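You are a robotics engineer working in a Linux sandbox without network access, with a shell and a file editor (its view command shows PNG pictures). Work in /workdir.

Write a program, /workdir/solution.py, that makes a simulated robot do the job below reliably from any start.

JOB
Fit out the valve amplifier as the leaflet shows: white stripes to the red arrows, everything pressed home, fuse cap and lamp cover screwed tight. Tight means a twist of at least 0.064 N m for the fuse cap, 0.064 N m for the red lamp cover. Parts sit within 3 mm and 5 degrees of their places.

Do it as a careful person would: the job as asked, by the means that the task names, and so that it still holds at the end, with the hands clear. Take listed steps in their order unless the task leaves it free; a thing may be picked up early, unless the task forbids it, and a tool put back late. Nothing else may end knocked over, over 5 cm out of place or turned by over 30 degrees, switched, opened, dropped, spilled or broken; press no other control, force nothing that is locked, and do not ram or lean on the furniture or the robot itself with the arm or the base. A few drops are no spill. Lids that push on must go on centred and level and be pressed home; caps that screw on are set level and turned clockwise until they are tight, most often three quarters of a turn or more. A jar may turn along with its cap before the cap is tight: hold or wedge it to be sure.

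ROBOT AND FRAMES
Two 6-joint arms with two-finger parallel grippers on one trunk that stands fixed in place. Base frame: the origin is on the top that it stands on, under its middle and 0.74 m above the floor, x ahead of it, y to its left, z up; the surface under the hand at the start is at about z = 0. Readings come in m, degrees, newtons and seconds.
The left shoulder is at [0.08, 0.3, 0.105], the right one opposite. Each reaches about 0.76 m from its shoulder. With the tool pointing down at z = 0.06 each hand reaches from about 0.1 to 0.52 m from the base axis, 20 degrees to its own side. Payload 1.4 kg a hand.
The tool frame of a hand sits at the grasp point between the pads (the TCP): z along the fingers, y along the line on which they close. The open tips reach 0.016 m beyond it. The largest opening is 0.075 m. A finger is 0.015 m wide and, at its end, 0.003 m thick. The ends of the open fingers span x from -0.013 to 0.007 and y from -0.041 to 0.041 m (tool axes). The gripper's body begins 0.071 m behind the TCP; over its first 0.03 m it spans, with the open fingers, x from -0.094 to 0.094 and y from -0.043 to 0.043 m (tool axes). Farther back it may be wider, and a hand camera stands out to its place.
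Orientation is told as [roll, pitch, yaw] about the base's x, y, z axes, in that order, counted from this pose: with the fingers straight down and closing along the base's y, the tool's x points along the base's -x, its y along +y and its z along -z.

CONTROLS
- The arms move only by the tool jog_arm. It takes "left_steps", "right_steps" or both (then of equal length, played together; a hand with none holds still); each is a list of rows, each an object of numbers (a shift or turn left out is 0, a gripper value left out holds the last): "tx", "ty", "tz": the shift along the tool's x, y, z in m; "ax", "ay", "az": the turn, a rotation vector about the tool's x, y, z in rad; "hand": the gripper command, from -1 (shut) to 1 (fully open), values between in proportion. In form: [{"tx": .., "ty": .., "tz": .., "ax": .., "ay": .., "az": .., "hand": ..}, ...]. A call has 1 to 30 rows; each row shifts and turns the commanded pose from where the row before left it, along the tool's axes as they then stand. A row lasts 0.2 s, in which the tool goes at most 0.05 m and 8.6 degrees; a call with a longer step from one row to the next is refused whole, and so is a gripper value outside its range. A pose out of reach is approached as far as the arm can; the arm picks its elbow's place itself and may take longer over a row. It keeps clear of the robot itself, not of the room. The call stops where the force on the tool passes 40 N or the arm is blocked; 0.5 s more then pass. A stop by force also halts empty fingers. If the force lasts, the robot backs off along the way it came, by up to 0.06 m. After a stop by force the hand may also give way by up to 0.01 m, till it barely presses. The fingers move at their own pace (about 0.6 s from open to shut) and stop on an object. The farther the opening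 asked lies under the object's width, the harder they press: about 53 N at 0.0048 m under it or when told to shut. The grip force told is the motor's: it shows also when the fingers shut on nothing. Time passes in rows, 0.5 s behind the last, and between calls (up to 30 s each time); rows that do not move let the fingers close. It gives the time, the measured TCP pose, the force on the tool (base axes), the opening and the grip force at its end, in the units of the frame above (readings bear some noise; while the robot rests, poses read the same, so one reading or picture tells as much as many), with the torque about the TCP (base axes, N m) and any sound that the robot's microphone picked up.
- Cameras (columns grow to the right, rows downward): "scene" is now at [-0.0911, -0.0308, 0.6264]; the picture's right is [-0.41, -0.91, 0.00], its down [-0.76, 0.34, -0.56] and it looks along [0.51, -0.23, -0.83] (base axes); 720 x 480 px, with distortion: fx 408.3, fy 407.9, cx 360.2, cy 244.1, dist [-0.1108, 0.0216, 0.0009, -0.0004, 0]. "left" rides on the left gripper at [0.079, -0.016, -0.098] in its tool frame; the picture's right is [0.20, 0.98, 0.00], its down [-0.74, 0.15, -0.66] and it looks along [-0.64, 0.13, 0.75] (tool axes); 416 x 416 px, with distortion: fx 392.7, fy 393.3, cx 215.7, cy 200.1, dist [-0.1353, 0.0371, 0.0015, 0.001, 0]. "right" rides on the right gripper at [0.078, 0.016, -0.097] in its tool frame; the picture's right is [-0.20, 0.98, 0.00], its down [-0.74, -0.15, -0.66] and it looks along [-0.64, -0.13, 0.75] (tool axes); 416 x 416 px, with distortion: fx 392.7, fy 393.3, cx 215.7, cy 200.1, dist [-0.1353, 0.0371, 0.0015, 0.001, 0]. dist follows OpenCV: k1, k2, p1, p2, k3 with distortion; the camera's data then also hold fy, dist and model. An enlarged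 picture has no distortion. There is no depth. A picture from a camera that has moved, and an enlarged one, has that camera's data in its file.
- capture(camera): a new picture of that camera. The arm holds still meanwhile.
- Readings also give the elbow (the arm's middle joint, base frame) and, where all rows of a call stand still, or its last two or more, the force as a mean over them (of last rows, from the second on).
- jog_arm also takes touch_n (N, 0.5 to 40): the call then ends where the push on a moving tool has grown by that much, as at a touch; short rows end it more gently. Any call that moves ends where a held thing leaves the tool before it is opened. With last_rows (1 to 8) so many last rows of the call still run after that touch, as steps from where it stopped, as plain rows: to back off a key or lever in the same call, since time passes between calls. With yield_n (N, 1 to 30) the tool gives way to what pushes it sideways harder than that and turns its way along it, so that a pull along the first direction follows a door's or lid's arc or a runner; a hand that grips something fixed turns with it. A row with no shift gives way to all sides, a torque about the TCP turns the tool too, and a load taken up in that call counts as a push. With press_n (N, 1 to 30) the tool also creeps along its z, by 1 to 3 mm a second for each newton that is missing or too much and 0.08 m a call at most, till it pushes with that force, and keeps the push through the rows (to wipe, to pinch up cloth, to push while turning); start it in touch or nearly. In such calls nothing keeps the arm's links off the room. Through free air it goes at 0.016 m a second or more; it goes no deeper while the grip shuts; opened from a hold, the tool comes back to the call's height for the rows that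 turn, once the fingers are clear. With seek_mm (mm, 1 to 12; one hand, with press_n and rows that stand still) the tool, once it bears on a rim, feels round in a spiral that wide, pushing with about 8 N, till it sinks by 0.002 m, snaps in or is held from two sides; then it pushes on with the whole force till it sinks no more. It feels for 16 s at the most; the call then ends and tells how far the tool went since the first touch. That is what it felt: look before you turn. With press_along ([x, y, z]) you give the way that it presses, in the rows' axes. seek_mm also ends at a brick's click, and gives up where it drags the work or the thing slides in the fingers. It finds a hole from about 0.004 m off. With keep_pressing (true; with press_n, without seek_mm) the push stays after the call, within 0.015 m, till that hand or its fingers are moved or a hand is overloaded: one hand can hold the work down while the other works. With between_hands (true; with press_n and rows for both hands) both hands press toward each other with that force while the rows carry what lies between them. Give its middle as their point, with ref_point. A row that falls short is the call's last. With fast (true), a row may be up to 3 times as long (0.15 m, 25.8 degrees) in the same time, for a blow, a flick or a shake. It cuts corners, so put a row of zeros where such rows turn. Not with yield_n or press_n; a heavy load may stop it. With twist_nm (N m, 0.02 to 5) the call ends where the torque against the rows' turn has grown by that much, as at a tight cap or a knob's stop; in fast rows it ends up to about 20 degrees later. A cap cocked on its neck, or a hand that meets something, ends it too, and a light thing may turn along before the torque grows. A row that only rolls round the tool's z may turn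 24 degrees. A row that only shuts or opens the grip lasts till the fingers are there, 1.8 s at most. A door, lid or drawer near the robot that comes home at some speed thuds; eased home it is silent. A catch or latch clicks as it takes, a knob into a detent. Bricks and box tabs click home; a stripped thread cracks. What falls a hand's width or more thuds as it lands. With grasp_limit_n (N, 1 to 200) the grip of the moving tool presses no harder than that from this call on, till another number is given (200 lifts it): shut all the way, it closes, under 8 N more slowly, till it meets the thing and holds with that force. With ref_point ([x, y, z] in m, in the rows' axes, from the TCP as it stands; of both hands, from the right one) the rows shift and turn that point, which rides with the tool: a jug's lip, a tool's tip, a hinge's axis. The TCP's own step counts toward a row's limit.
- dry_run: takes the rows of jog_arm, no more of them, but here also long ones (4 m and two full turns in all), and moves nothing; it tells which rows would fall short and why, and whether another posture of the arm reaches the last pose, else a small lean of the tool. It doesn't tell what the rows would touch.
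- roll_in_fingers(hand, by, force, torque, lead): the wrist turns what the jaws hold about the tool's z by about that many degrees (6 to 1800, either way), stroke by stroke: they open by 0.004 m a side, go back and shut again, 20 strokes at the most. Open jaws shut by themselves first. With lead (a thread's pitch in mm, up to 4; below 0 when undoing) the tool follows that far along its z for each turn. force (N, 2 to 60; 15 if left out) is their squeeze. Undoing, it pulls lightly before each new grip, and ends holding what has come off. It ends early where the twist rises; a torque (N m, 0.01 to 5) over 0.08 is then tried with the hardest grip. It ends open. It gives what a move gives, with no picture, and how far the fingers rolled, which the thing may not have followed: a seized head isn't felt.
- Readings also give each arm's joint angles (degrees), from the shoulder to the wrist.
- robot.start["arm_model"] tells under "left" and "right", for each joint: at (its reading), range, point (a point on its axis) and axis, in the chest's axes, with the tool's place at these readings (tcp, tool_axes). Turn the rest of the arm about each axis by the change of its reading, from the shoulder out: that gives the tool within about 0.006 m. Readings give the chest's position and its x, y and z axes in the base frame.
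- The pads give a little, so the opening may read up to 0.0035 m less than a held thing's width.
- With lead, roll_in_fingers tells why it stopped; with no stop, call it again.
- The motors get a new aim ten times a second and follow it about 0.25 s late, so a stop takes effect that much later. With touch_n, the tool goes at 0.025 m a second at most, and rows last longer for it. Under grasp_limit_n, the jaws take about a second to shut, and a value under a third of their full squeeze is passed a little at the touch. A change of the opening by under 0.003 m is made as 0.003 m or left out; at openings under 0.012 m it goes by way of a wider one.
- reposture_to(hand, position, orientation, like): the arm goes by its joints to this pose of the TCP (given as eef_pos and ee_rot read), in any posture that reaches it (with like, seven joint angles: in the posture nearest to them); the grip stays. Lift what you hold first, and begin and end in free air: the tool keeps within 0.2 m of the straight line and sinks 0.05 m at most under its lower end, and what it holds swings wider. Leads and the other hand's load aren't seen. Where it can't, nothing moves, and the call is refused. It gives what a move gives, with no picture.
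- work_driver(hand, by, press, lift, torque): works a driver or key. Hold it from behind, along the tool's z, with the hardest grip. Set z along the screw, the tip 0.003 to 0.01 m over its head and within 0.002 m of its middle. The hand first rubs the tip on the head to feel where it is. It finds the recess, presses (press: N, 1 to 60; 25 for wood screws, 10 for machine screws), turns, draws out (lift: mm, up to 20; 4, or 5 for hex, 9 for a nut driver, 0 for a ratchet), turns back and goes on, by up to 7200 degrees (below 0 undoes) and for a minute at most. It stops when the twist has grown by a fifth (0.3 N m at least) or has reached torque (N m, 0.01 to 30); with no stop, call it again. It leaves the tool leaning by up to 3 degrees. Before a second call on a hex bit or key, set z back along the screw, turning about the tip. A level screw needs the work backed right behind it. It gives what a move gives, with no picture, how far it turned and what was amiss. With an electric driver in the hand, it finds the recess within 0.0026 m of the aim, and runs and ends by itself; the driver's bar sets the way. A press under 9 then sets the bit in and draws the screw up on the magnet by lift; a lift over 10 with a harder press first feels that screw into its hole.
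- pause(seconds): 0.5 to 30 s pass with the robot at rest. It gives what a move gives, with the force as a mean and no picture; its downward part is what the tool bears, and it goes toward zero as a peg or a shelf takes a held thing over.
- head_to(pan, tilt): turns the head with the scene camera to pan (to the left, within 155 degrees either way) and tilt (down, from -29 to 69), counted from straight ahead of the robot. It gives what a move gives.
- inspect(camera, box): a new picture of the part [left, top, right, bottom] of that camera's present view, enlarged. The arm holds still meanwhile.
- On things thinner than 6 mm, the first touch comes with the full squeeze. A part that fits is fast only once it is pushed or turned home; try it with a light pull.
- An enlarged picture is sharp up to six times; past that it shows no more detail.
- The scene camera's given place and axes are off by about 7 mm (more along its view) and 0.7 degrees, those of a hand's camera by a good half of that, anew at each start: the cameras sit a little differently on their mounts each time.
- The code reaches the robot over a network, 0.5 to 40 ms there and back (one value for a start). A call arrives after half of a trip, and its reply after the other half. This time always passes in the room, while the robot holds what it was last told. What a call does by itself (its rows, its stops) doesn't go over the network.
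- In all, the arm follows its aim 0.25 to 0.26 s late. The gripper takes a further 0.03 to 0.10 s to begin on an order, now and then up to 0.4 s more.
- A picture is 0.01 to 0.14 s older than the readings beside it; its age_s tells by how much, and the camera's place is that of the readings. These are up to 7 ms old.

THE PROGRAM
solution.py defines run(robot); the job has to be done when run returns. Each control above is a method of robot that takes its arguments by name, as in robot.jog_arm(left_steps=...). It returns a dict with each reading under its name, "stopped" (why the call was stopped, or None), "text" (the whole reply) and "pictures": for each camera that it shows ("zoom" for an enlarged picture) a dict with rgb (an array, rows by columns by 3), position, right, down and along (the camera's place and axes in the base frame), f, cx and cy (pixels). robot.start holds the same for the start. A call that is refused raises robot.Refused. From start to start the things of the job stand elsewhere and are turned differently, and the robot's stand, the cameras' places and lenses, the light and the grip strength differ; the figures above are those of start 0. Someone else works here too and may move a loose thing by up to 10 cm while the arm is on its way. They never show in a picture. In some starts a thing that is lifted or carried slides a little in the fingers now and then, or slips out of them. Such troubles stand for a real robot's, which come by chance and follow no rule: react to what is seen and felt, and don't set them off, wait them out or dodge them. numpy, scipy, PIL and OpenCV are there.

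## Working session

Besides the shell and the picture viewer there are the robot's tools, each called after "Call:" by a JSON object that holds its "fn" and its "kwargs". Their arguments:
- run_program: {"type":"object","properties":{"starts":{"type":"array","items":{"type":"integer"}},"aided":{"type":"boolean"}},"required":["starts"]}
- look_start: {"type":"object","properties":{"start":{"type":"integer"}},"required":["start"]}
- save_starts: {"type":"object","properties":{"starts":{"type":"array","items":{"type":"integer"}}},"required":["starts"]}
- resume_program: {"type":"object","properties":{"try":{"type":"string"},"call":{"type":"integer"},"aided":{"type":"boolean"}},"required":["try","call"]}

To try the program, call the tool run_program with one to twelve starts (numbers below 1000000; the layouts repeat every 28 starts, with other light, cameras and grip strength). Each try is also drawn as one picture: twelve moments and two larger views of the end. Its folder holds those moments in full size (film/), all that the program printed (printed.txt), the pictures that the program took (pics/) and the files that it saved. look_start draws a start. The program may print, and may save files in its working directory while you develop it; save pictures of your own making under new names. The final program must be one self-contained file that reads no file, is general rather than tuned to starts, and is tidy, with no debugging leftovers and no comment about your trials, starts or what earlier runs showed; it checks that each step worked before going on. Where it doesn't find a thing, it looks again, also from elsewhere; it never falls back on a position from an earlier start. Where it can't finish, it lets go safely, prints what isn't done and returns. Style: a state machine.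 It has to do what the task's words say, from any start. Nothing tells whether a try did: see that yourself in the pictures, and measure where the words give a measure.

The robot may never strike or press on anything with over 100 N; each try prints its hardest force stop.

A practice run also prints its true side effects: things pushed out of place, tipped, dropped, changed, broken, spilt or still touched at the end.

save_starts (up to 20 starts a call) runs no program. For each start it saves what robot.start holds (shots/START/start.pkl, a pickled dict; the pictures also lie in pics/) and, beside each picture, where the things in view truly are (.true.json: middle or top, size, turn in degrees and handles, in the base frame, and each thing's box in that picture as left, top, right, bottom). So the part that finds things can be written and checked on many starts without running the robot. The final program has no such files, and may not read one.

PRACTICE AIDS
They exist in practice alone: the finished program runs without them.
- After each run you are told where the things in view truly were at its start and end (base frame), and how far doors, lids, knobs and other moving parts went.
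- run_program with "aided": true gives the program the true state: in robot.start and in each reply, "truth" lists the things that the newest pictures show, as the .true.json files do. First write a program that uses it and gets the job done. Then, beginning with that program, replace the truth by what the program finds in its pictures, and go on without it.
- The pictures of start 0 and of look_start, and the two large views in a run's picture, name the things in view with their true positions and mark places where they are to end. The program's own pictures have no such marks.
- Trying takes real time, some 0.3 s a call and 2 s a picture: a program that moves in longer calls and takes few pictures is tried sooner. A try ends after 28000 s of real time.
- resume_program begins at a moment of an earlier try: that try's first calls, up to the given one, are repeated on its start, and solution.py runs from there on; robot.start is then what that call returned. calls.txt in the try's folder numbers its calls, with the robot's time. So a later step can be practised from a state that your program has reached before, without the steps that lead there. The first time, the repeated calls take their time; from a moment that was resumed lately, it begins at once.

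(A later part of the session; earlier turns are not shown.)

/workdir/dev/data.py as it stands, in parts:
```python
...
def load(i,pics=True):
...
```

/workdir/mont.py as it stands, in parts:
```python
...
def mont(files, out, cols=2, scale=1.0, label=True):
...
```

```bash
cd /workdir; cat src/60_vision.py; cat dev/symb.py dev/why.py
```

```text
# ----------------------------------------------------------------------------
# Finding the parts in pictures
# ----------------------------------------------------------------------------

PALETTE = {
    "mat": [(40, 56, 79), (30, 43, 62), (58, 82, 116)],
    "dim": [(23, 31, 42), (14, 20, 28)],
    "wood": [(132, 112, 84), (85, 71, 52), (170, 146, 110)],
    "blue": [(37, 62, 115), (19, 35, 72), (55, 92, 170), (85, 118, 190)],
    "black": [(22, 22, 24), (10, 10, 11), (33, 34, 36), (30, 27, 23)],
    "brown": [(84, 54, 42), (52, 33, 25), (115, 76, 58)],
    "red": [(110, 36, 35), (62, 14, 14), (150, 55, 53), (92, 22, 22)],
    "cloth": [(114, 56, 54), (70, 33, 32)],
    "cream": [(125, 122, 112), (88, 86, 78), (185, 181, 168)],
    "metal": [(98, 100, 105), (150, 153, 160), (215, 218, 228)],
    "smoke": [(51, 56, 62), (62, 62, 64)],
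    "brass": [(44, 43, 21), (95, 65, 20)],
}
BLENDS = {"grey": ("black", "smoke", "metal"), "inside": ("black", "smoke"), "dark red": ("red", "black", "brown"),
          "pale": ("cream", "metal"), "steel": ("cream", "metal", "smoke"), "glass": ("dim", "wood"),
          "ground": ("mat", "dim", "wood")}
COLOURS = list(PALETTE) + list(BLENDS)
VIEW_STEP, FACE_SAMPLES, EDGE_SAMPLES = 10 * DEG, 110, 130
LEAST_QUALITY, SURE_QUALITY = 0.2, 0.42


def colour_place(rgb):
    """Coordinates in which shading moves a colour little."""
    log = np.log(np.asarray(rgb, np.float32) + 8)
    return np.stack([log[..., 0] - log[..., 1], log[..., 2] - log[..., 1], 0.25 * log.mean(-1)], -1) / 0.06


@functools.cache
def colour_table():
    """For each colour of 64 steps a channel, how much it is of each named colour (0 to 255)."""
    places = colour_place(np.indices((64, 64, 64)).reshape(3, -1).T * 4 + 2)
    misses = np.array([np.min([np.sum((places - shade) ** 2, 1) for shade in colour_place(shades)], 0) for shades in PALETTE.values()])
    shares = np.exp((misses.min(0) - misses) / (2 + misses.min(0)))
    shares = dict(zip(PALETTE, shares / shares.sum(0)))
    return np.array([255 * sum(shares[name] for name in BLENDS.get(colour, [colour])) for colour in COLOURS]).astype(np.uint8)


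def white_balance(picture, chassis, screens):
    """Gains that give the mat its own colour, or None where too little of it shows."""
    pixels = np.stack(np.meshgrid(*[np.linspace(4, size - 5, 30) for size in picture.size]), -1).reshape(-1, 2)
    places = picture.on_level(pixels, 0.001)
    bare = (picture.rays(pixels)[:, 2] < 0) & on_mat(chassis, places) & ~screens.hide(picture.frame[:3, 3], places)
    colours = sample(cv2.blur(picture.rgb, (7, 7)), pixels[bare]).astype(float)
    blueness = colour_place(colours) @ (-1, 1, 0)
    colours = colours[(blueness > 5) & (blueness < 14)]
    return np.divide(PALETTE["mat"][0], np.median(colours, axis=0)) if len(colours) > 60 else None


class Sight:
    """A picture sorted by colour, with the known things that stand in its way."""

    def __init__(self, picture, gains, screens):
        self.picture, self.eye, self.screens = picture, picture.frame[:3, 3], screens
        self.rgb = cv2.GaussianBlur(picture.rgb * np.float32(gains), (0, 0), 0.7)
        steps = np.minimum(self.rgb, 255).astype(np.int32) >> 2
        self.shares = colour_table()[:, steps @ (4096, 64, 1)].reshape(-1, picture.size[0])
        self.tones = np.sqrt(self.rgb)

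    def layer(self, colour):
        height = self.picture.size[1]
        return self.shares[COLOURS.index(colour) * height:][:height]

    def share(self, pixels, colours):
        """How much the pixels are of these colours, which are given by their numbers."""
        inside = np.clip(pixels, 0, self.picture.size - 1)
        inside[..., 1] += colours * self.picture.size[1]
        return sample(self.shares, inside) / np.float32(255)

    def sees(self, points):
        return self.picture.holds(self.picture.project(points), 2) & ~self.screens.hide(self.eye, points)

    def edge_scores(self, points, outward, colours, width):
        """How clearly a colour ends at these points."""
        step = outward * max(width, 1.3 * self.picture.scale_at(points.reshape(-1, 3)[0]))
        inner, outer = self.picture.project(points - step), self.picture.project(points + step)
        contrast = np.linalg.norm(sample(self.tones, inner) - sample(self.tones, outer), axis=-1)
        inner_share = self.share(inner, colours)
        return 0.5 * (inner_share - self.share(outer, colours)) + 0.5 * np.tanh(contrast / 2.5) * (0.4 + 0.6 * inner_share)


@functools.cache
def part_view(kind, step):
    """Samples of a part as seen from its +x side, at so many steps from its axis.

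    Each row holds a point, the outward way there and the colour's number; first come samples of faces, then of edges.
    """
    cell = kind.length / 200
    rings = []
    for (z0, r0, _), (z1, r1, colour) in zip(kind.look, kind.look[1:]):
        if colour is None and z1 < z0:
            continue
        count = 2 + int(np.hypot(z1 - z0, r1 - r0) * MM / cell * 1.5)
        rings += [(z * MM, r * MM, COLOURS.index(colour) if colour else -1) for z, r in np.linspace((z0, r0), (z1, r1), count)]
    z, radius, colours = np.array(rings).T[..., None]
    around = np.linspace(0, 2 * np.pi, int(10 * kind.radius / cell))
    table = np.stack(np.broadcast_arrays(radius * np.cos(around), radius * np.sin(around), z, colours), -1).reshape(-1, 4)
    axes = axis_turn(1, step * VIEW_STEP)
    seen = table[:, :3] @ axes
    order = np.argsort(seen[:, 2] - (table[:, 3] == COLOURS.index("glass")), kind="stable")
    cells = np.round((seen[order, :2] - seen[:, :2].min(0)) / cell).astype(int) + 6
    index = np.full(cells.max(0) + 7, -1)
    index[cells[:, 0], cells[:, 1]] = order
    labels = np.where(index < 0, -2, table[index, 3])
    faces, edges = [], []
    for colour in np.unique(labels[labels >= 0]):
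        patch = cv2.medianBlur((labels == colour).astype(np.uint8), 3)
        rim = (patch > cv2.erode(patch, np.ones((3, 3)))) & (labels == colour)
        rim &= cv2.dilate((labels == -1).astype(np.uint8), np.ones((5, 5))) == 0
        slope = unit(-np.stack(np.gradient(cv2.GaussianBlur(patch.astype(np.float32), (0, 0), 2)), -1)) @ axes.T[:2]
        faces.append(np.insert(table[index[labels == colour]], [3, 3, 3], 0, axis=1))
        edges.append(np.column_stack([table[index[rim], :3] + 0.4 * cell * slope[rim], slope[rim], table[index[rim], 3]]))
    chance, faces, edges = np.random.default_rng(step), np.concatenate(faces), np.concatenate(edges)
    return np.concatenate([chance.choice(rows, count, replace=len(rows) < count)
                           for rows, count in ((faces, FACE_SAMPLES), (edges if len(edges) else faces, EDGE_SAMPLES))])


def agreement(sight, kind, feet, axes, width, alike=True):
    """How well poses of a part agree with a picture, and how much of each shows; poses that are alike share one view."""
    toward = unit(sight.eye - feet - axes * kind.length / 2)
    side = unit(np.cross(axes, toward))
    steps = np.round(np.arccos(np.clip(np.sum(toward * axes, -1), -1, 1)) / VIEW_STEP).astype(int)
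    view = np.array([part_view(kind, step) for step in (steps[:1] if alike else steps)])
    turns = np.stack([np.cross(side, axes), side, axes], -2)
    points, colours = feet[:, None] + view[..., :3] @ turns, view[..., 6]
    faces, edges = np.s_[:, :FACE_SAMPLES], np.s_[:, FACE_SAMPLES:]
    shows = sight.sees(points[:len(view)])
    face_scores = (1.5 * sight.share(sight.picture.project(points[faces]), colours[faces]) - 0.5) * shows[faces]
    edge_scores = sight.edge_scores(points[edges], view[edges][..., 3:6] @ turns, colours[edges], width) * shows[edges]
    return 0.4 * face_scores.mean(1) + 0.6 * edge_scores.mean(1), 0.4 * shows[faces].mean(1) + 0.6 * shows[edges].mean(1)


def climb(score, spread, rounds=7, count=70):
    """The offsets that score best, by drawing ever closer round the best so far; the score is also told how close."""
    chance, best, scatter = np.random.default_rng(0), np.zeros(len(spread)), np.diag(spread)
    for turn in range(rounds):
        draws = chance.normal(size=(count // 2, len(best))) @ scatter
        draws = best + np.concatenate([0 * draws[:1], draws, -draws])
        leaders = draws[np.argsort(-score(draws, 0.6 ** turn))[:count // 8]]
        best = leaders.mean(0)
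        scatter = np.linalg.cholesky(0.6 * np.atleast_2d(np.cov(leaders.T)) + np.diag(np.square(spread)) * (0.45 * 0.6 ** turn) ** 2).T
    return best


def fit_part(sights, kind, poses, spread, reach, rounds=7):
    """The best foot and axis among those that a function makes of offsets."""
    def score(offsets, closeness):
        feet, axes = poses(offsets)
        stray = 0.002 * np.sum((offsets / spread) ** 2, 1)
        return sum(agreement(sight, kind, feet, axes, reach * closeness)[0] for sight in sights) - stray

    feet, axes = poses(climb(score, spread, rounds)[None])
    return feet[0], axes[0]


def fit_resting(sights, bench, kind, foot, axis, reach):
    """Fits a part that stands or lies about there."""
    middle = foot + axis * kind.length / 2
    if abs(axis[2]) > 0.8:
        def poses(offsets):
            return foot + np.pad(offsets, ((0, 0), (0, 1))), np.tile(axis, (len(offsets), 1))
        return fit_part(sights, kind, poses, [reach, reach], reach / 2)

    def poses(offsets):
        return bench.laid(kind, middle + offsets * (1, 1, 0), heading(axis) + offsets[:, 2])
    return fit_part(sights, kind, poses, [reach, reach, 2.5 * reach / kind.length], reach / 2)


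def bare_share(sight, bench, part):
    """The share of a part's outline beyond which the mat or a board shows, of that where one of them should."""
    pixels = sight.picture.project(np.concatenate([solid.corners() for solid in part.solids()]))
    if pixels.min() < -2000:
        return 0.0
    outline = pixels[ConvexHull(pixels).vertices]
    lengths = np.cumsum(np.linalg.norm(outline - np.roll(outline, 1, 0), axis=1))
    outline = np.column_stack([np.interp(np.arange(40) / 40 * lengths[-1], lengths, row, period=lengths[-1]) for row in outline.T])
    outline += unit(outline - pixels.mean(0)) * 0.004 / sight.picture.scale_at(part.middle)
    shows = sight.sees(bench.ground(sight, outline))
    return (np.sum(sight.share(outline, COLOURS.index("ground"))[shows]) + 2) / (np.sum(shows) + 6)


def quality_of(sight, bench, part):
    """How surely a picture shows this part: it has to match, to be mostly in view and to stand out from the ground."""
    score, shown = agreement(sight, part.kind, part.frame[None, :3, 3], part.frame[None, :3, 2], 0.0008)
    return float(score[0] / max(shown[0], 0.8) * np.clip((bare_share(sight, bench, part) - 0.2) / 0.55, 0, 1))


def spots(sight, bench, kind):
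    """Pixels round which a picture has the kind's mark colour in front of open ground."""
    picture, layer = sight.picture, sight.layer(kind.mark[0]).astype(np.float32)
    level = picture.on_level(picture.size / 2, kind.radius)[0]
    size = max(3, int(0.8 * min(kind.radius, 0.011) / min(picture.scale_at(level), 0.002)) | 1)
    patches = cv2.GaussianBlur(layer, (0, 0), size / 2.5) + cv2.GaussianBlur(layer, (0, 0), size) / 2
    rows, columns = np.nonzero((patches == cv2.dilate(patches, np.ones((2 * size + 1, 2 * size + 1)))) & (patches > 140))
    pixels = np.column_stack([columns, rows]).astype(float)
    pixels = pixels[picture.holds(pixels, 1.5 * size)]
    if not len(pixels):
        return pixels
    places = bench.ground(sight, pixels)
    ring = np.array([(np.cos(a), np.sin(a), 0) for a in np.arange(16) * np.pi / 8]) @ picture.frame[:3, :3].T
    around = picture.project(places[:, None] + ring * (kind.radius + min(kind.length / 2, 0.018)))
    bare = sight.share(around, COLOURS.index("ground")).mean(1)
    return pixels[(picture.rays(pixels)[:, 2] < 0) & on_mat(bench.chassis, places) & sight.sees(places) & (bare > 0.15)]


def likelihood(kind, feet, axes):
    """A penalty for ways of resting that a part would hardly come to."""
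    upright, lying = axes[..., 2] > 0.8, abs(axes[..., 2]) <= 0.8
    if kind.stripe:
        usual = lying | upright & (feet[..., 2] > 0.004)
    else:
        usual = upright if kind in (KNOB, CAP, BULB, FUSE) else lying
    return np.where(usual, 0.0, -0.12)


def explain(sight, bench, kind, pixel, solids):
    """The part that best explains a spot of its mark colour, or None."""
    mark = kind.mark[1] * MM
    sides = np.arange(24) * 15 * DEG
    level = np.column_stack([np.cos(sides), np.sin(sides), 0 * sides])
    place = sight.picture.on_level(pixel, kind.radius)[0]
    place = sight.picture.on_level(pixel, kind.radius + TRAY_TOP * (bench.off_tray(place) == 0))[0]
    slides = (-0.014, 0, 0.014) if kind in (SHIELD, CAPACITOR) else (0,)
    middles = np.concatenate([place + level * (kind.length / 2 - mark + slide) for slide in slides])
    feet, axes = bench.laid(kind, middles, np.tile(sides, len(slides)))
    for upright in (True, False) if kind in (SHIELD, KNOB, CAPACITOR, CAP) else (True,):
        for height in (mark - kind.length / 4, mark, mark + kind.length / 4):
            ground = bench.stood(kind, sight.picture.on_level(pixel, height)[0])[0][2]
            foot, axis = bench.stood(kind, sight.picture.on_level(pixel, ground + height)[0], upright)
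            feet, axes = np.vstack([feet, foot]), np.vstack([axes, axis])
    scores, shown = agreement(sight, kind, feet, axes, 0.25 * kind.radius, alike=False)
    cores = feet[:, None] + axes[:, None] * np.array([0.35, 0.5, 0.8])[:, None] * kind.length
    scores += likelihood(kind, feet, axes)
    scores[(gaps(solids, cores, 0.4 * kind.radius, floor=False) < 0) | (shown < 0.4)] = -1
    fits = []
    while len(fits) < 3 and scores.max() > max([0.2] + [0.6 * part.quality for part in fits]):
        best = np.argmax(scores)
        foot, axis = fit_resting([sight], bench, kind, feet[best], axes[best], 0.3 * kind.radius + 0.001)
        fits.append(Part(kind, along_axis(axis, foot)))
        fits[-1].quality = quality_of(sight, bench, fits[-1]) + likelihood(kind, foot, axis)
        scores[axes @ axes[best] > 0.8] = -1
    return max(fits, key=lambda part: part.quality, default=None)


def overlap(first, second):
    cores = first.point(np.array([0.2, 0.5, 0.8]) * first.kind.length)
    return gaps(second.solids(), cores, 0.5 * first.kind.radius, floor=False) < 0


def find_parts(sights, bench, kinds):
    """Parts of these kinds that show and do not overlap, best first."""
    solids, found = bench.obstacles(), []
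    for kind in kinds:
        seeds = [(sight, pixel) for sight in sights for pixel in spots(sight, bench, kind)]
        for sight, pixel in sorted(seeds, key=lambda seed: np.max(abs(seed[1] / seed[0].picture.size - 0.5))):
            sure = [solid for part in found if part.quality > SURE_QUALITY for solid in part.solids()]
            ray = np.linspace(*bench.ground(sight, pixel[None]), *sight.picture.on_level(pixel, 0.1), 30)
            if gaps(sure, ray, 0.002, floor=False) > 0:
                part = explain(sight, bench, kind, pixel, solids)
                if part and part.quality > LEAST_QUALITY:
                    part.sight = sight
                    found.append(part)
    kept = []
    for part in sorted(found, key=lambda part: -part.quality * part.kind.length ** 0.4):
        if not any(overlap(part, other) or overlap(other, part) for other in kept):
            kept.append(part)
    return kept


def fit_outline(sights, frame, corners_for, colour):
    """Shifts and turns a flat-standing thing until its outline, which depends on the eye, meets the pictures."""
    shares = np.linspace(0.06, 0.94, 24)[:, None, None]

    def score(offsets, closeness):
        frames = frame @ pose(axis_turn(2, offsets[:, 2]), offsets * (1, 1, 0))
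        total = 0
        for sight in sights:
            starts, ends, outward = corners_for(apply(inverse(frame), sight.eye))
            points = apply(frames, (starts + shares * (ends - starts)).reshape(-1, 3))
            shows = sight.sees(points[0])
            if shows.any():
                ways = np.tile(outward, (len(shares), 1))[shows] @ frame[:3, :3].T
                total = total + sight.edge_scores(points[:, shows], ways, COLOURS.index(colour), 0.02 * closeness).sum(1)
        return total - 0.01 * np.sum(offsets ** 2, 1)

    return frame @ flat_pose(*climb(score, [0.018, 0.018, 3 * DEG], 9))


def board_outline(half, top):
    def corners_for(eye):
        outward = np.array([(1, 0, 0), (0, 1, 0), (-1, 0, 0), (0, -1, 0)])
        middles, sideways = outward * (*half, 0), np.cross(UP, outward) * (*half, 0)
        middles[:, 2] = np.where(np.sum((eye - middles) * outward, 1) > 0, 0, top)
        return middles - sideways, middles + sideways, outward
    return corners_for


def leaflet_outline(eye):
    rise = axis_turn(1, LEAFLET_LEAN)[:, 2]
    left, right = np.array([0, LEAFLET_HALF, 0]), np.array([0, -LEAFLET_HALF, 0])
    top = rise * LEAFLET_HEIGHT
    return (np.array([left, right, left, left + top]), np.array([left + top, right + top, right, right + top]),
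            np.array([(0, 1, 0), (0, -1, 0), -rise, rise]))
from data import *
KIND={k.name:k for k in KINDS}; LAY=pickle.load(open('/workdir/dev/layouts.pkl','rb'))
def bench_of(i):
    d=LAY[i]; B=Bench(d['chassis']); B.rack,B.tray,B.leaflet=d['rack'],d['tray'],d['leaflet']; B.parts=[Part(KIND[n],f.copy(),stripe_seen=True) for n,f in d['parts']]
    return B,Calibration(pickle.load(open(f'/workdir/shots/{i}/start.pkl','rb')))
def future(B,seats): return [s for seat in seats if not seat.done for s in Part(seat.kind,seat.frame(B.chassis)).solids()]
if __name__=='__main__':
  for i in map(int,sys.argv[1:]):
    B,C=bench_of(i); seats=leaflet_seats(); t0=time.time(); o=[]; legs=0
    for seat in seats:
        parts=[p for p in B.parts if p.kind is seat.kind and not p.fitted]
        if not parts: o.append('-'); continue
        plans=[Plan(C,B,p,[seat],future(B,seats)) for p in parts]; picks=[pl.pick(True) for pl in plans]
        k=min(range(len(parts)),key=lambda k:picks[k][0] if picks[k] else 99); p,pl=parts[k],plans[k]; txt=seat.kind.name.split()[0][:4]+seat.kind.name.split()[1][:2]+':'
        for leg in range(6):
            pk=pl.pick(True)
            if not pk or pk[0]>25: txt+='NOPICK' if not pk else 'NOPLAN(seat %.1f)'%pl.to_seat.min(); txt+=str(apply(inverse(B.chassis),p.middle)[:2]*100); break
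            cost,(side,op,T),q,rest=pk; grip=inverse(tool_pose(side,q))@p.frame; ch=pl.put(side,op,grip,True,future(B,seats))
            if not ch: txt+='NOPUT'; break
            c,where,frame=ch[0]; p.frame=frame; legs+=1
            txt+='%s%.0f%s '%(side[0],np.arctan2(-T[0,2],-T[2,2])/DEG,'S%.1f'%c if isinstance(where,Seat) else 'h' if where.hole else 's' if where.stands else 'l')
            if isinstance(where,Seat): break
        p.frame=seat.frame(B.chassis); p.fitted=seat.done=True; o.append(txt.strip())
    print(i,'legs',legs,'%.0fs'%(time.time()-t0),' | '.join(o),flush=True)
from symb import *
import collections
n=0
for i in range(28):
    B,C=bench_of(i); parts=B.parts
    for p in parts:
        rest,spin=rest_of(B,p); G=grasps_of(p.kind)
        if len(Reaches(C,B.obstacles([p]),[rest],G).cost): continue
        B.parts=[]; alone=len(Reaches(C,B.obstacles(),[rest],G).cost); free=Reaches(C,[],[rest],G); o=''
        if not alone and len(free.cost):
            sol=B.obstacles(); best=(-1,)
            for k in range(len(free.cost)):
                side,op,T=G[free.grasp[k]]; sp=arm_spheres(side,free.joints[k],hand_spheres(side,op)); g=[gaps([s],*sp,floor=False)[0] for s in sol]
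                best=max(best,(min(g),int(np.argmin(g)),side,round(np.arctan2(-T[0,2],-T[2,2])/DEG),int(free.spin[k])))
            o='gap %.1f'%(best[0]*1000)+str(best[1:])
        B.parts=parts; n+=1; l=inverse(B.chassis)@p.frame
        print(i,p.kind.name,apply(inverse(B.chassis),p.middle)*1000,'h%.0f'%(heading(l[:3,2])/DEG),'base',p.middle[:2]*1000,'NEIGHBOUR' if alone else 'REACH' if not len(free.cost) else 'FIX',len(free.cost),o)
print(n)
```

View /workdir/start0/pics/000_scene.png

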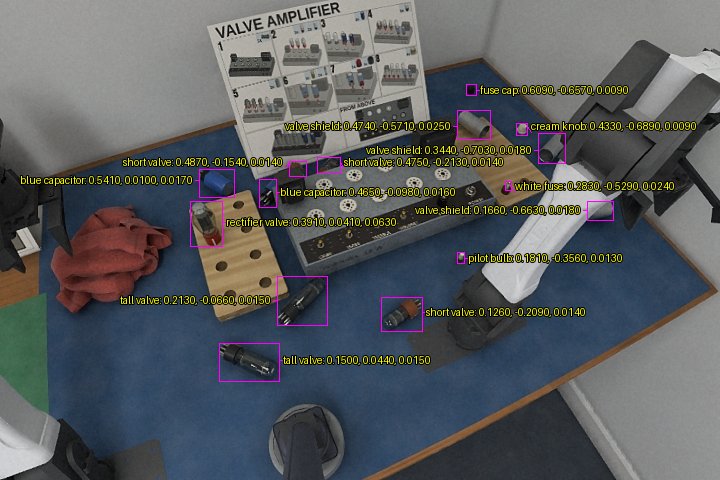

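```bash
cd /workdir/dev; cat data.py exp.py; cat ../build.sh; ../build.sh dev/e6.py >/dev/null 2>&1; time python3 why.py
```

```text
import sys,glob,pickle,time,warnings; sys.path.insert(0,'/workdir/dev'); sys.path.insert(0,'/workdir'); warnings.simplefilter('ignore')
from sol import *
from mont import mont
np.set_printoptions(precision=1,suppress=True,linewidth=200)
def thaw(d):
    p=Picture.__new__(Picture); p.__dict__.update(d); p.rgb=cv2.imdecode(d['rgb'],1); return p
def load(i,pics=True):
    f=[f for n in (14,15,16,17) for f in glob.glob(f'/workdir/runs/0{n}_start{i}/rec.pkl')][-1]
    D=pickle.load(open(f,'rb')); T={}
    for r in D['rec']:
        if pics: r['p']=thaw(r['pic'])
        for t in r['truth']:
            if 'centre' in t and not any(u['name']==t['name'] and np.linalg.norm(np.subtract(u['centre'],t['centre']))<.01 for u in T.values()): T[len(T)]=t
    D['truth']=list(T.values()); D['chassis']=D['rec'][-1]['chassis']; D['start']=pickle.load(open(f'/workdir/shots/{i}/start.pkl','rb'))
    return D
def true_chassis(D):
    t=[t for t in D['truth'] if t['name']=='amplifier chassis']
    if t: return flat_pose(*t[0]['centre'][:2],(t[0]['yaw']+90)*DEG)@pose(place=(-.0045,.002,0))
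    return flat_pose(.3405,-.278,0)
def truths(D):
    G=D['chassis']@inverse(true_chassis(D)); out=[]
    for t in D['truth']:
        t=dict(t); t['c']=apply(G,t['centre']); t['y']=t.get('yaw',0)*DEG+heading(G[:3,0]); out.append(t)
    return out
def draw(im,p,pts,col=(0,255,0),closed=True,k=1):
    px=p.project(pts)
    if px.min()>-3000: cv2.polylines(im,[np.round((px*k+(k-1)/2)*16).astype(np.int32)],closed,col,1,cv2.LINE_AA,4)
def bgr(p,k=1): return cv2.resize(p.rgb[...,::-1].copy(),None,fx=k,fy=k,interpolation=cv2.INTER_CUBIC)
def bodies_for(r,bench,cam,fx=True):
    b=[s.corners() for s in bench.fixtures()] if fx else [s.corners() for s in bench.fixtures()[:10]]
    for S in SIDES:
        if S!=cam: b+=[s.corners() for s in arm_solids(S,r['joints'][S])]
        b+=finger_corners(tool_pose(S,r['joints'][S]),r['width'][S])
    return b
def recalibrate(D,tiles=True):
    C=Calibration(D['start']); C.nominal_mount=D['mount']; C.state=D['state'].copy(); C.covariance=D['cov'].copy()
    R=[r for r in D['rec'] if r['p'].camera=='scene']
    if tiles:
        for r in R:
            if r['tag']=='wide': C.head_moved()
            elif r['tag']=='tile': r['n']=C.take_in(r['p'],.012)
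    C.head_moved()
    for r in R: C.locate(r['p'])
    D['chassis']=C.chassis; return C
def scene_setup(i,tiles=True):
    D=load(i); R=[r for r in D['rec'][1:] if r['p'].camera=='scene']; recalibrate(D,tiles); B=Bench(D['chassis']); S=[]; g=np.ones(3)
    for r in R:
        sc=Screens(bodies_for(r,B,'scene',False)); h=white_balance(r['p'],B.chassis,sc); g=g if h is None else h; r['g']=h; S.append(Sight(r['p'],g,sc))
    B.rack=fit_outline(S,B.rack,board_outline(RACK_HALF,RACK_TOP),'wood'); B.tray=fit_outline(S,B.tray,board_outline(TRAY_HALF,TRAY_TOP),'wood'); B.leaflet=fit_outline(S,B.leaflet,leaflet_outline,'pale')
    for s,r in zip(S,R): s.screens=Screens(bodies_for(r,B,'scene'))
    return D,B,[s for s,r in zip(S,R) if r['tag']=='tile'],[s for s,r in zip(S,R) if r['tag']=='wide']
import sys,time,pickle,warnings; sys.path.insert(0,'/workdir/dev'); warnings.simplefilter('ignore')
from sol import *
np.set_printoptions(precision=1,suppress=True,linewidth=200)
_f=open('log.txt','w'); _t=time.time()
def L(*a): print('%4.0f'%(time.time()-_t),*a,file=_f,flush=True)
def extra(r): return ' | '.join(l for l in r['text'].split('\n') if not l.startswith(('left_','right_','chest','head','clock','left joints','right joints','truth')))
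def tl(p,yaw=0,tilt=0,side=0,roll=0): return pose(axis_turn(2,yaw*DEG)@axis_turn(1,-tilt*DEG)@axis_turn(0,side*DEG)@axis_turn(2,roll*DEG)@TOOL_DOWN,p)
def jgo(rig,S,q1,v=.045,w=8,**k):
    if np.ndim(q1)==2: q1=joints_for(S,q1)
    if joint_margin(q1)<0: L('LIMIT',q1/DEG)
    q0=rig.joints(S); n=1
    while True:
        qs=q0+(q1-q0)*np.linspace(0,1,n+1)[:,None]; T=tool_pose(S,qs); d=step_between(T[:-1],T[1:])
        if np.linalg.norm(d[:,:3],axis=1).max()<v and np.linalg.norm(d[:,3:],axis=1).max()<w*DEG: break
        n+=1
    r=rig.jog(S,qs[1:],**k)
    if r['stopped']: L('STOP',r['stopped'])
    return r
def up(rig,S):
    q=rig.joints(S); jgo(rig,S,np.r_[q[0],np.array([-30,85,70,90,0])*DEG])
def park(rig,S,a=-25): up(rig,S); jgo(rig,S,np.array([a,-55,100,70,90,0])*DEG)
def calib(rig,S,n=7):
    rng=np.random.default_rng(0); C=rig.calibration; M=C.nominal_mount[S]
    for roll,side,tilt in [(0,0,10),(-45,-25,0),(-90,0,15),(-40,25,5),(40,-25,15),(90,0,0),(45,25,10)][:n]:
        for k in range(2000):
            look=apply(C.chassis,[rng.uniform(-.04,.03),rng.uniform(-.03,.1),.055]); az=heading(look-arm_root(S))/DEG
            T=tl([0,0,0],az,tilt+rng.uniform(0,k/40),side,roll); T[:3,3]=look-T[:3,:3]@(M[:3,3]+M[:3,2]*rng.uniform(.2,.3+k/5000))
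            if joint_margin(joints_for(S,T))>4*DEG and T[2,3]>.15 and T[0,3]<C.chassis[0,3]+.08 and np.hypot(*(T[:2,3]-arm_root(S)[:2]))>.14: break
        else: continue
        jgo(rig,S,T); L('cal',S,C.take_in(rig.look(S),.025))
def begin(robot,a=(-25,-25)):
    rig=Rig(robot); C=rig.calibration; C.place_chassis(*find_chassis(rig.lenses['scene']))
    for S,x in zip(SIDES,a): park(rig,S,x)
    rig.turn_head(C.chassis[:3,3]); p=rig.look_closely('scene',apply(C.chassis,[[x,y,.055] for x in(-.09,.09) for y in(-.17,.17)])); L('scene',C.take_in(p,.025))
    return rig
def truth(r,name,near=None):
    t=[o for o in r['truth'] if o['name']==name]
    if near is not None: t.sort(key=lambda o:np.linalg.norm(np.array(o['centre'])-near))
    return t[0] if t else None
def tr(r,name,near=None):
    o=truth(r,name,near); return o and (o['centre'],o['yaw'],o['tilt'])
_n=[0]
def save(p,name):
    if p is None: return
    _n[0]+=1; cv2.imwrite('m%02d_%s.png'%(_n[0],name),p.rgb[...,::-1])
def st(rig,S,tag,ref=None,r=None):
    T=rig.tool(S); p=T[:3,3]-(0 if ref is None else ref)
    L(tag,'t=%.0f'%rig.reply['clock'],'p',p*1000,'F',rig.force(S),'tq',np.array(rig.reply[S+'_ft_torque'])*1000,'w %.1f g %.0f'%(rig.width(S)*1000,rig.reply[S+'_grasp_force']),extra(r)[:400] if r else '')
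def vert(rig,S): return [float(v) for v in rig.tool(S)[:3,:3].T@-UP]
def near(rig,pt,name,cam='scene',border=.05):
    lens=rig.lens(cam); px=lens.project(pt); h=max(border/lens.scale_at(pt),20)
    b=[int(max(px[0]-h,0)),int(max(px[1]-h,0)),int(min(px[0]+h,lens.size[0]-1)),int(min(px[1]+h,lens.size[1]-1))]
    r=rig.robot.inspect(camera=cam,box=b); p=Picture(cam,r['pictures']['zoom']); rig.calibration.locate(p)
    return truth(r,name,pt),p
def spy(rig):
    rec=[]; jog=rig.jog
    def j(side,*a,**k):
        r=jog(side,*a,**k); q=np.reshape(a[0],(-1,6))[-1]
        if not r['stopped'] and not k: rec.append((side,rig.calibration.read_joints(side,q),rig.read_joints(side),rig.force(side),np.array(r[side+'_ft_torque'])))
        return r
    rig.jog=j; return rec
def sync(rig,S):
    r=rig.call('reposture_to',hand=S,position=rig.reply[S+'_eef_pos'],orientation=rig.reply[S+'_ee_rot'])
    rig.commanded[S]=read_tool(r,S); return r
KQ=np.array([85,85,85,12,12,12.])
def fpush(rig,S,T,point,force,n=2,**k):
    q=joints_for(S,T); loc=apply(inverse(T),point); J=slopes(lambda x: apply(tool_pose(S,x),loc),q)[1]
    q1=q+J.T@(-UP*force)/KQ; q0=rig.calibration.true_joints(S,joints_for(S,rig.commanded[S]))
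    return rig.jog(S,np.r_[q0+(q1-q0)*np.linspace(0,1,n+1)[1:,None],[q1,q1]],**k)
#!/bin/bash
# build.sh            -> pure solution.py ;  build.sh dev/xxx.py -> dev wrapper as solution.py
cd /workdir; cat src/*.py > dev/sol.py
if [ -n "$1" ]; then cp $1 solution.py; else cp dev/sol.py solution.py; fi
0 blue capacitor [124.5 180.   16. ] h125 base [465. -98.] FIX 141 gap -0.5(7, 'right', -105, 12)
0 short valve [146.5 124.   14. ] h176 base [ 487. -154.] NEIGHBOUR 32 
0 fuse cap [ 268.5 -379.     9. ] h0 base [ 609. -657.] REACH 0 
1 tall valve [192.5 308.   15. ] h-144 base [533.  30.] NEIGHBOUR 56 
1 rectifier valve [171.5 237.   18. ] h59 base [512. -41.] FIX 10 gap -2.9(7, 'right', 120, 0)
1 valve shield [ 239.5 -318.    17. ] h90 base [ 580. -596.] FIX 22 gap -8.7(16, 'right', 68, 23)
1 fuse cap [ 265.5 -356.     9. ] h0 base [ 606. -634.] NEIGHBOUR 3 
2 blue capacitor [173.5 251.   17. ] h-110 base [514. 323.] FIX 103 gap 2.6(14, 'left', -90, 12)
2 red lamp cover [ -59.5 -289.    16. ] h-69 base [ 281. -217.] FIX 46 gap 0.6(28, 'right', -90, 12)
3 short valve [-149.5  -82.    14. ] h175 base [ 191. -360.] FIX 12 gap -7.0(13, 'right', -90, 11)
3 short valve [270.5 305.   14. ] h65 base [611.  27.] REACH 0 
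4 blue capacitor [143.5 159.   16. ] h149 base [484.  81.] NEIGHBOUR 89 
4 short valve [136.5 114.   14. ] h153 base [477.  36.] NEIGHBOUR 55 
6 red lamp cover [  -2.5 -216.     8. ] h-25 base [ 338. -494.] FIX 4 gap -4.6(7, 'right', 79, 0)
6 cream knob [ 240.5 -376.     9. ] h0 base [ 581. -654.] REACH 0 
7 blue capacitor [252.5 315.   17. ] h74 base [593.  37.] REACH 0 
7 short valve [-171.5 -106.    14. ] h148 base [ 169. -384.] FIX 2 gap -1.8(12, 'right', -105, 11)
7 red lamp cover [  95.5 -253.    17. ] h92 base [ 436. -531.] FIX 32 gap 0.0(15, 'right', -105, 11)
8 rectifier valve [291.5 295.   17. ] h101 base [632. 317.] REACH 0 
9 blue capacitor [161.5 252.   17. ] h87 base [502.  74.] FIX 82 gap -6.0(14, 'left', 90, 0)
9 red lamp cover [-120.5  -15.     9. ] h-48 base [ 220. -193.] NEIGHBOUR 13 
10 tall valve [139.5 196.   16. ] h56 base [480.  18.] FIX 57 gap 1.1(7, 'right', 120, 1)
11 red lamp cover [ -91.5 -319.    17. ] h-79 base [ 249. -497.] FIX 13 gap -1.8(28, 'right', 90, 1)
11 cream knob [ 210.5 -258.     9. ] h0 base [ 551. -436.] NEIGHBOUR 39 
11 cream knob [ -33.5 -222.    14. ] h21 base [ 307. -400.] FIX 11 gap -1.2(15, 'right', 90, 0)
12 tall valve [130.5  87.   15. ] h86 base [471.   9.] FIX 59 gap -3.9(7, 'left', -68, 12)
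12 blue capacitor [ 69.5 376.   17. ] h3 base [410. 298.] FIX 29 gap 0.1(14, 'left', 90, 0)
12 cream knob [-170.5 -460.     9. ] h0 base [ 170. -538.] NEIGHBOUR 140 
13 blue capacitor [-58.5 371.   17. ] h175 base [282. 193.] FIX 127 gap -2.5(14, 'left', -68, 13)
13 blue capacitor [ 25.5 209.   16. ] h-3 base [366.  31.] FIX 47 gap -8.5(14, 'left', 90, 23)
14 valve shield [ 254.5 -417.    18. ] h-78 base [ 595. -595.] REACH 0 
14 cream knob [ 129.  -272.7    8.5] h0 base [ 469.5 -450.7] FIX 100 gap -0.3(15, 'right', 24, 12)
16 short valve [134.5  72.   14. ] h84 base [ 475. -206.] FIX 40 gap 1.5(7, 'right', -79, 12)
16 valve shield [  88.5 -477.    18. ] h1 base [ 429. -755.] FIX 3 gap -8.8(18, 'right', 120, 23)
16 red lamp cover [ 149.5 -152.     9. ] h-164 base [ 490. -430.] FIX 6 gap -18.4(8, 'right', -68, 12)
17 blue capacitor [142.5 152.   17. ] h2 base [483. -26.] FIX 21 gap -1.8(9, 'left', 120, 23)
17 cream knob [-208.5 -113.     9. ] h0 base [ 132. -291.] REACH 0 
18 short valve [-150.5  -70.    14. ] h-178 base [ 190. -348.] FIX 12 gap -8.6(7, 'right', -90, 11)
18 valve shield [ 159.5 -463.    18. ] h-164 base [ 500. -741.] FIX 8 gap -26.5(18, 'right', -40, 13)
18 red lamp cover [ -20.5 -376.     8. ] h-165 base [ 320. -654.] FIX 11 gap 2.3(15, 'right', -45, 12)
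18 cream knob [ 261.5 -262.     9. ] h0 base [ 602. -540.] REACH 0 
18 cream knob [ 123.5 -306.    10. ] h-17 base [ 464. -584.] REACH 0 
18 cream knob [  77.5 -466.     9. ] h0 base [ 418. -744.] FIX 5 gap -9.8(18, 'right', 32, 19)
21 valve shield [ 137.5 -144.    18. ] h-176 base [ 478. -322.] FIX 71 gap 2.8(8, 'right', -79, 11)
21 cream knob [  42.5 -213.    10. ] h-77 base [ 383. -391.] FIX 1 gap -3.8(8, 'right', 90, 0)
22 valve shield [ 200.5 -262.    18. ] h148 base [ 541. -540.] FIX 51 gap 1.3(7, 'right', -60, 13)
22 red lamp cover [ 275.5 -290.     9. ] h12 base [ 616. -568.] REACH 0 
22 cream knob [ 132.5 -149.     9. ] h0 base [ 473. -427.] FIX 103 gap 2.7(7, 'right', -16, 5)
25 red lamp cover [ 152.5 -180.     9. ] h-34 base [ 493. -358.] FIX 2 gap -24.2(8, 'right', 120, 0)
26 cream knob [ -91.5 -463.     9. ] h0 base [ 249. -641.] NEIGHBOUR 116 
27 short valve [322.5 290.   14. ] h-25 base [663.  12.] REACH 0 
27 short valve [134.5 189.   14. ] h45 base [475. -89.] FIX 13 gap 1.6(9, 'right', 105, 1)
27 cream knob [  70.5 -213.    10. ] h69 base [ 411. -491.] FIX 1 gap -35.2(8, 'right', 90, 0)
53
real	0m6.731s
user	0m6.837s
sys	0m0.092s
```

```bash
cd /workdir/dev; cat e6.py; ls /workdir/shots/0 /workdir/shots/0/pics; python3 -c "
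import json;d=json.load(open('/workdir/shots/0/pics/000_scene.true.json'));print(str(d)[:1500])"
```

```text
import sys; sys.path.insert(0,'/workdir/dev')
from exp import *
def fixtures(ch):
    lean=ch@pose(axis_turn(1,38*DEG),(0.185,0,0))
    return [box(ch,(-.091,-.192,0),(.099,.188,.085)),box(ch,(.04,-.183,0),(.09,-.09,.125)),box(ch,(.04,.13,0),(.092,.185,.106)),
      box(lean,(0,-.187,0),(.01,.187,.35)),box(ch,(-1,-.7,0),(1,-.505,1.5)),box(ch,(.375,-1,0),(.6,1.5,1.5)),box(ch,(-.03,.38,0),(.22,.63,.08)),box(ch,(-.13,.21,0),(.16,.37,.125)),box(ch,(-1,-1,0),(1,1,.06))]+trunk_solids()
PARK=np.array([0,-45,100,20,90,0])*DEG
def move(rig,S,q,solids):
    O='left' if S=='right' else 'right'
    R=Router(S,solids+arm_solids(O,rig.joints(O)),hand_spheres(S,rig.aim[S])); t=time.time()
    route=R.route(rig.joints(S),q); rows=R.rows(route); t1=time.time()-t; c=rig.reply['clock']
    try: r=rig.jog(S,rows,fast=True)
    except Trouble as e: L('TROUBLE',e,route/DEG,rig.joints(S)/DEG); return
    pass; L('move',S,len(route),len(rows),'plan %.2f sim %.1f'%(t1,r['clock']-c),r['stopped'],(rig.joints(S)-q)/DEG,extra(r)[:200])
def views(rig,S,point,solids):
    az,el,roll,d=[a.ravel() for a in np.meshgrid(np.arange(0,360,20)*DEG,np.array([5,20,35,48])*DEG,np.arange(0,360,15)*DEG,[.22,.28,.36])]
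    turn=axis_turn(2,az)@axis_turn(1,el)@axis_turn(2,roll)@TOOL_DOWN
    cams=pose(turn,point-turn[:,:,2]*d[:,None]+turn[:,:,1]*d[:,None]*.12)
    q=joints_for(S,cams@inverse(rig.calibration.mount(S))); ok=joint_margin(q)>6*DEG
    q,cams,d,el=q[ok],cams[ok],d[ok],el[ok]
    ok=Router(S,solids,hand_spheres(S,.075)).gaps(q)>.03
    return q[ok],cams[ok],d[ok],el[ok]
def run(robot):
    rig=Rig(robot); C=rig.calibration; C.place_chassis(*find_chassis(rig.lenses['scene'])); rec=[]
    last={}
    call=rig.call
    def spy(control,**k):
        r=call(control,**k)
        if control in('capture','inspect'): last['t']=r['truth']
        return r
    rig.call=spy
    def keep(tag,p,**k):
        if p is None: return
        q=Picture.__new__(Picture); q.__dict__.update(p.__dict__); q.rgb=cv2.imencode('.png',p.rgb)[1]
        rec.append(dict(tag=tag,pic=q.__dict__,truth=last['t'],joints={s:rig.joints(s) for s in SIDES},read={s:rig.read_joints(s) for s in SIDES},width={s:rig.width(s) for s in SIDES},chassis=C.chassis,**k))
    for S in SIDES: move(rig,S,PARK,fixtures(C.chassis))
    keep('wide',rig.turn_head(C.chassis[:3,3])); p=rig.look_closely('scene',apply(C.chassis,[[x,y,.055] for x in(-.09,.09) for y in(-.17,.17)])); L('scene',C.take_in(p,.025)); keep('chassis',p)
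    sol=fixtures(C.chassis)
    for y in np.arange(-.39,.6,.225):
        keep('wide',rig.turn_head(apply(C.chassis,[0,y,0])))
        for x in (-.23,0,.24):
            cell=apply(C.chassis,[[x+u,y+v,.02] for u in(-.12,.12) for v in(-.1125,.1125)])
            keep('tile',rig.look_closely('scene',cell,.05),cell=cell)
    for S in SIDES:
        done=[]
        for y in (.1,-.1,.05,-.05,0,0):
            q,cams,d,el=views(rig,S,apply(C.chassis,[.06 if len(done)<2 else 0,y,.055]),sol)
            if not len(q): L('no view'); continue
            if len(done)<2: cost=el/DEG/10+d*10+sweep(q,rig.joints(S))/15+(cams[:,0,3]<C.chassis[0,3]+.06)
            else: cost=d*10+el/DEG/30-np.min([np.minimum(abs(q-o)[:,3:],50*DEG).sum(1) for o in done],0)/(30*DEG)+sweep(q,rig.joints(S))/10
            k=np.argmin(cost); done.append(q[k]); move(rig,S,q[k],sol); p=rig.look(S); n=C.take_in(p,.025); L('cal',S,len(q),n,q[k]/DEG,d[k],el[k]/DEG); keep('cal',p,n=n)
        move(rig,S,PARK,sol)
    pickle.dump(dict(rec=rec,state=C.state,cov=C.covariance,at=C.at,mount=C.nominal_mount),open('rec.pkl','wb'))
/workdir/shots/0:
pics
start.pkl

/workdir/shots/0/pics:
000_left.json
000_left.png
000_left.true.json
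000_right.json
000_right.png
000_right.true.json
000_scene.json
000_scene.png
000_scene.true.json
{'time_s': 0.0, 'things': [{'name': 'white fuse', 'centre': [0.283, -0.529, 0.024], 'size': [0.006, 0.006, 0.032], 'yaw': -86.0, 'tilt': 0, 'foot_top_z': [0.008, 0.04], 'box': [505, 181, 511, 190]}, {'name': 'pilot bulb', 'centre': [0.181, -0.356, 0.013], 'size': [0.009, 0.009, 0.026], 'yaw': -17.0, 'tilt': 0, 'foot_top_z': [0.0, 0.026], 'box': [457, 252, 464, 263]}, {'name': 'tall valve', 'centre': [0.213, -0.066, 0.015], 'size': [0.032, 0.032, 0.1], 'yaw': 26.0, 'tilt': 90, 'foot_top_z': [-0.004, 0.035], 'box': [277, 276, 327, 325]}, {'name': 'tall valve', 'centre': [0.15, 0.044, 0.015], 'size': [0.032, 0.032, 0.1], 'yaw': -47.0, 'tilt': 90, 'foot_top_z': [-0.004, 0.035], 'box': [219, 343, 279, 381]}, {'name': 'rectifier valve', 'centre': [0.391, 0.041, 0.063], 'size': [0.039, 0.039, 0.112], 'yaw': -90.0, 'tilt': 0, 'foot_top_z': [0.008, 0.119], 'box': [190, 201, 222, 246]}, {'name': 'blue capacitor', 'centre': [0.541, 0.01, 0.017], 'size': [0.034, 0.034, 0.082], 'yaw': -58.0, 'tilt': 90, 'foot_top_z': [-0.003, 0.037], 'box': [199, 169, 234, 197]}, {'name': 'blue capacitor', 'centre': [0.465, -0.098, 0.016], 'size': [0.034, 0.034, 0.082], 'yaw': -145.0, 'tilt': 90, 'foot_top_z': [-0.004, 0.037], 'box': [259, 179, 276, 207]}, {'name': 'short valve', 'centre': [0.126, -0.209, 0.014], 'size': [0.029, 0.029, 0.076], 'yaw': -171.0, 'tilt': 91, 'foot_top_z': [-0.004, 0.032], 'box': [381, 297, 422, 331]}, {'name': 'short valve', 'centre': [0.487, -0.154, 0.014], 'size': [0.029, 0.
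```

```bash
cd /workdir; cat mont.py; ls runs; ls runs/012_start*/ runs/010_start*/ | head -80
```

```text
import sys, cv2, numpy as np
def mont(files, out, cols=2, scale=1.0, label=True):
    ims=[]
    for f in files:
        im=cv2.imread(f) if isinstance(f,str) else f
        if scale!=1: im=cv2.resize(im,None,fx=scale,fy=scale,interpolation=cv2.INTER_AREA if scale<1 else cv2.INTER_CUBIC)
        if label and isinstance(f,str): cv2.putText(im,f.split('/')[-1][:-4],(3,14),0,0.45,(0,255,255),1)
        ims.append(im)
    h=max(i.shape[0] for i in ims); w=max(i.shape[1] for i in ims)
    rows=(len(ims)+cols-1)//cols
    M=np.zeros((rows*h,cols*w,3),np.uint8)
    for k,i in enumerate(ims):
        M[(k//cols)*h:(k//cols)*h+i.shape[0],(k%cols)*w:(k%cols)*w+i.shape[1]]=i
    cv2.imwrite(out,M)
if __name__=='__main__':
    mont(sys.argv[4:],sys.argv[1],int(sys.argv[2]),float(sys.argv[3]))
003_start0
004_start0
004_start1
004_start2
004_start3
004_start4
004_start5
004_start6
004_start7
005_start0
006_start0
006_start2
007_start2
007_start8
008_start24
008_start8
009_start24
009_start25
009_start26
010_start2
010_start24
011_start14
011_start24
012_start12
012_start15
013_start0
013_start8
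014_start0
014_start8
015_start1
015_start2
015_start5
015_start8
016_start10
016_start11
016_start12
016_start13
016_start14
016_start15
016_start16
016_start3
016_start4
016_start6
016_start7
016_start9
017_start17
017_start18
017_start19
017_start20
017_start21
017_start22
017_start23
017_start24
017_start25
017_start26
017_start27
runs/010_start2/:
calls.txt
film
film.png
log.txt
m01_hover.png
m02_b.png
pics
printed.txt
rec.pkl
solution.py

runs/010_start24/:
calls.txt
film
film.png
log.txt
m01_hover.png
m02_b.png
pics
printed.txt
rec.pkl
solution.py

runs/012_start12/:
calls.txt
film
film.png
log.txt
m01_at.png
m02_hover.png
m03_hz.png
m04_at.png
m05_hover.png
m06_hz.png
pics
printed.txt
solution.py

runs/012_start15/:
calls.txt
film
film.png
log.txt
m01_at.png
m02_hover.png
m03_hz.png
m04_in.png
m05_end.png
m06_at.png
m07_hover.png
m08_hz.png
m09_end.png
m10_at.png
m11_hover.png
m12_hz.png
m13_in.png
m14_end.png
pics
printed.txt
solution.py
```

```bash
cd /workdir; rm -f /tmp/a.png; python3 - <<'E'
import cv2,glob
from mont import mont
F=['runs/010_start2/m01_hover.png']+sorted(glob.glob('runs/012_start15/m*.png'))[:11]
mont([cv2.resize(cv2.imread(f),(416,416)) for f in F],'/tmp/a.png',4)
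E
```

```text
(no output)
```

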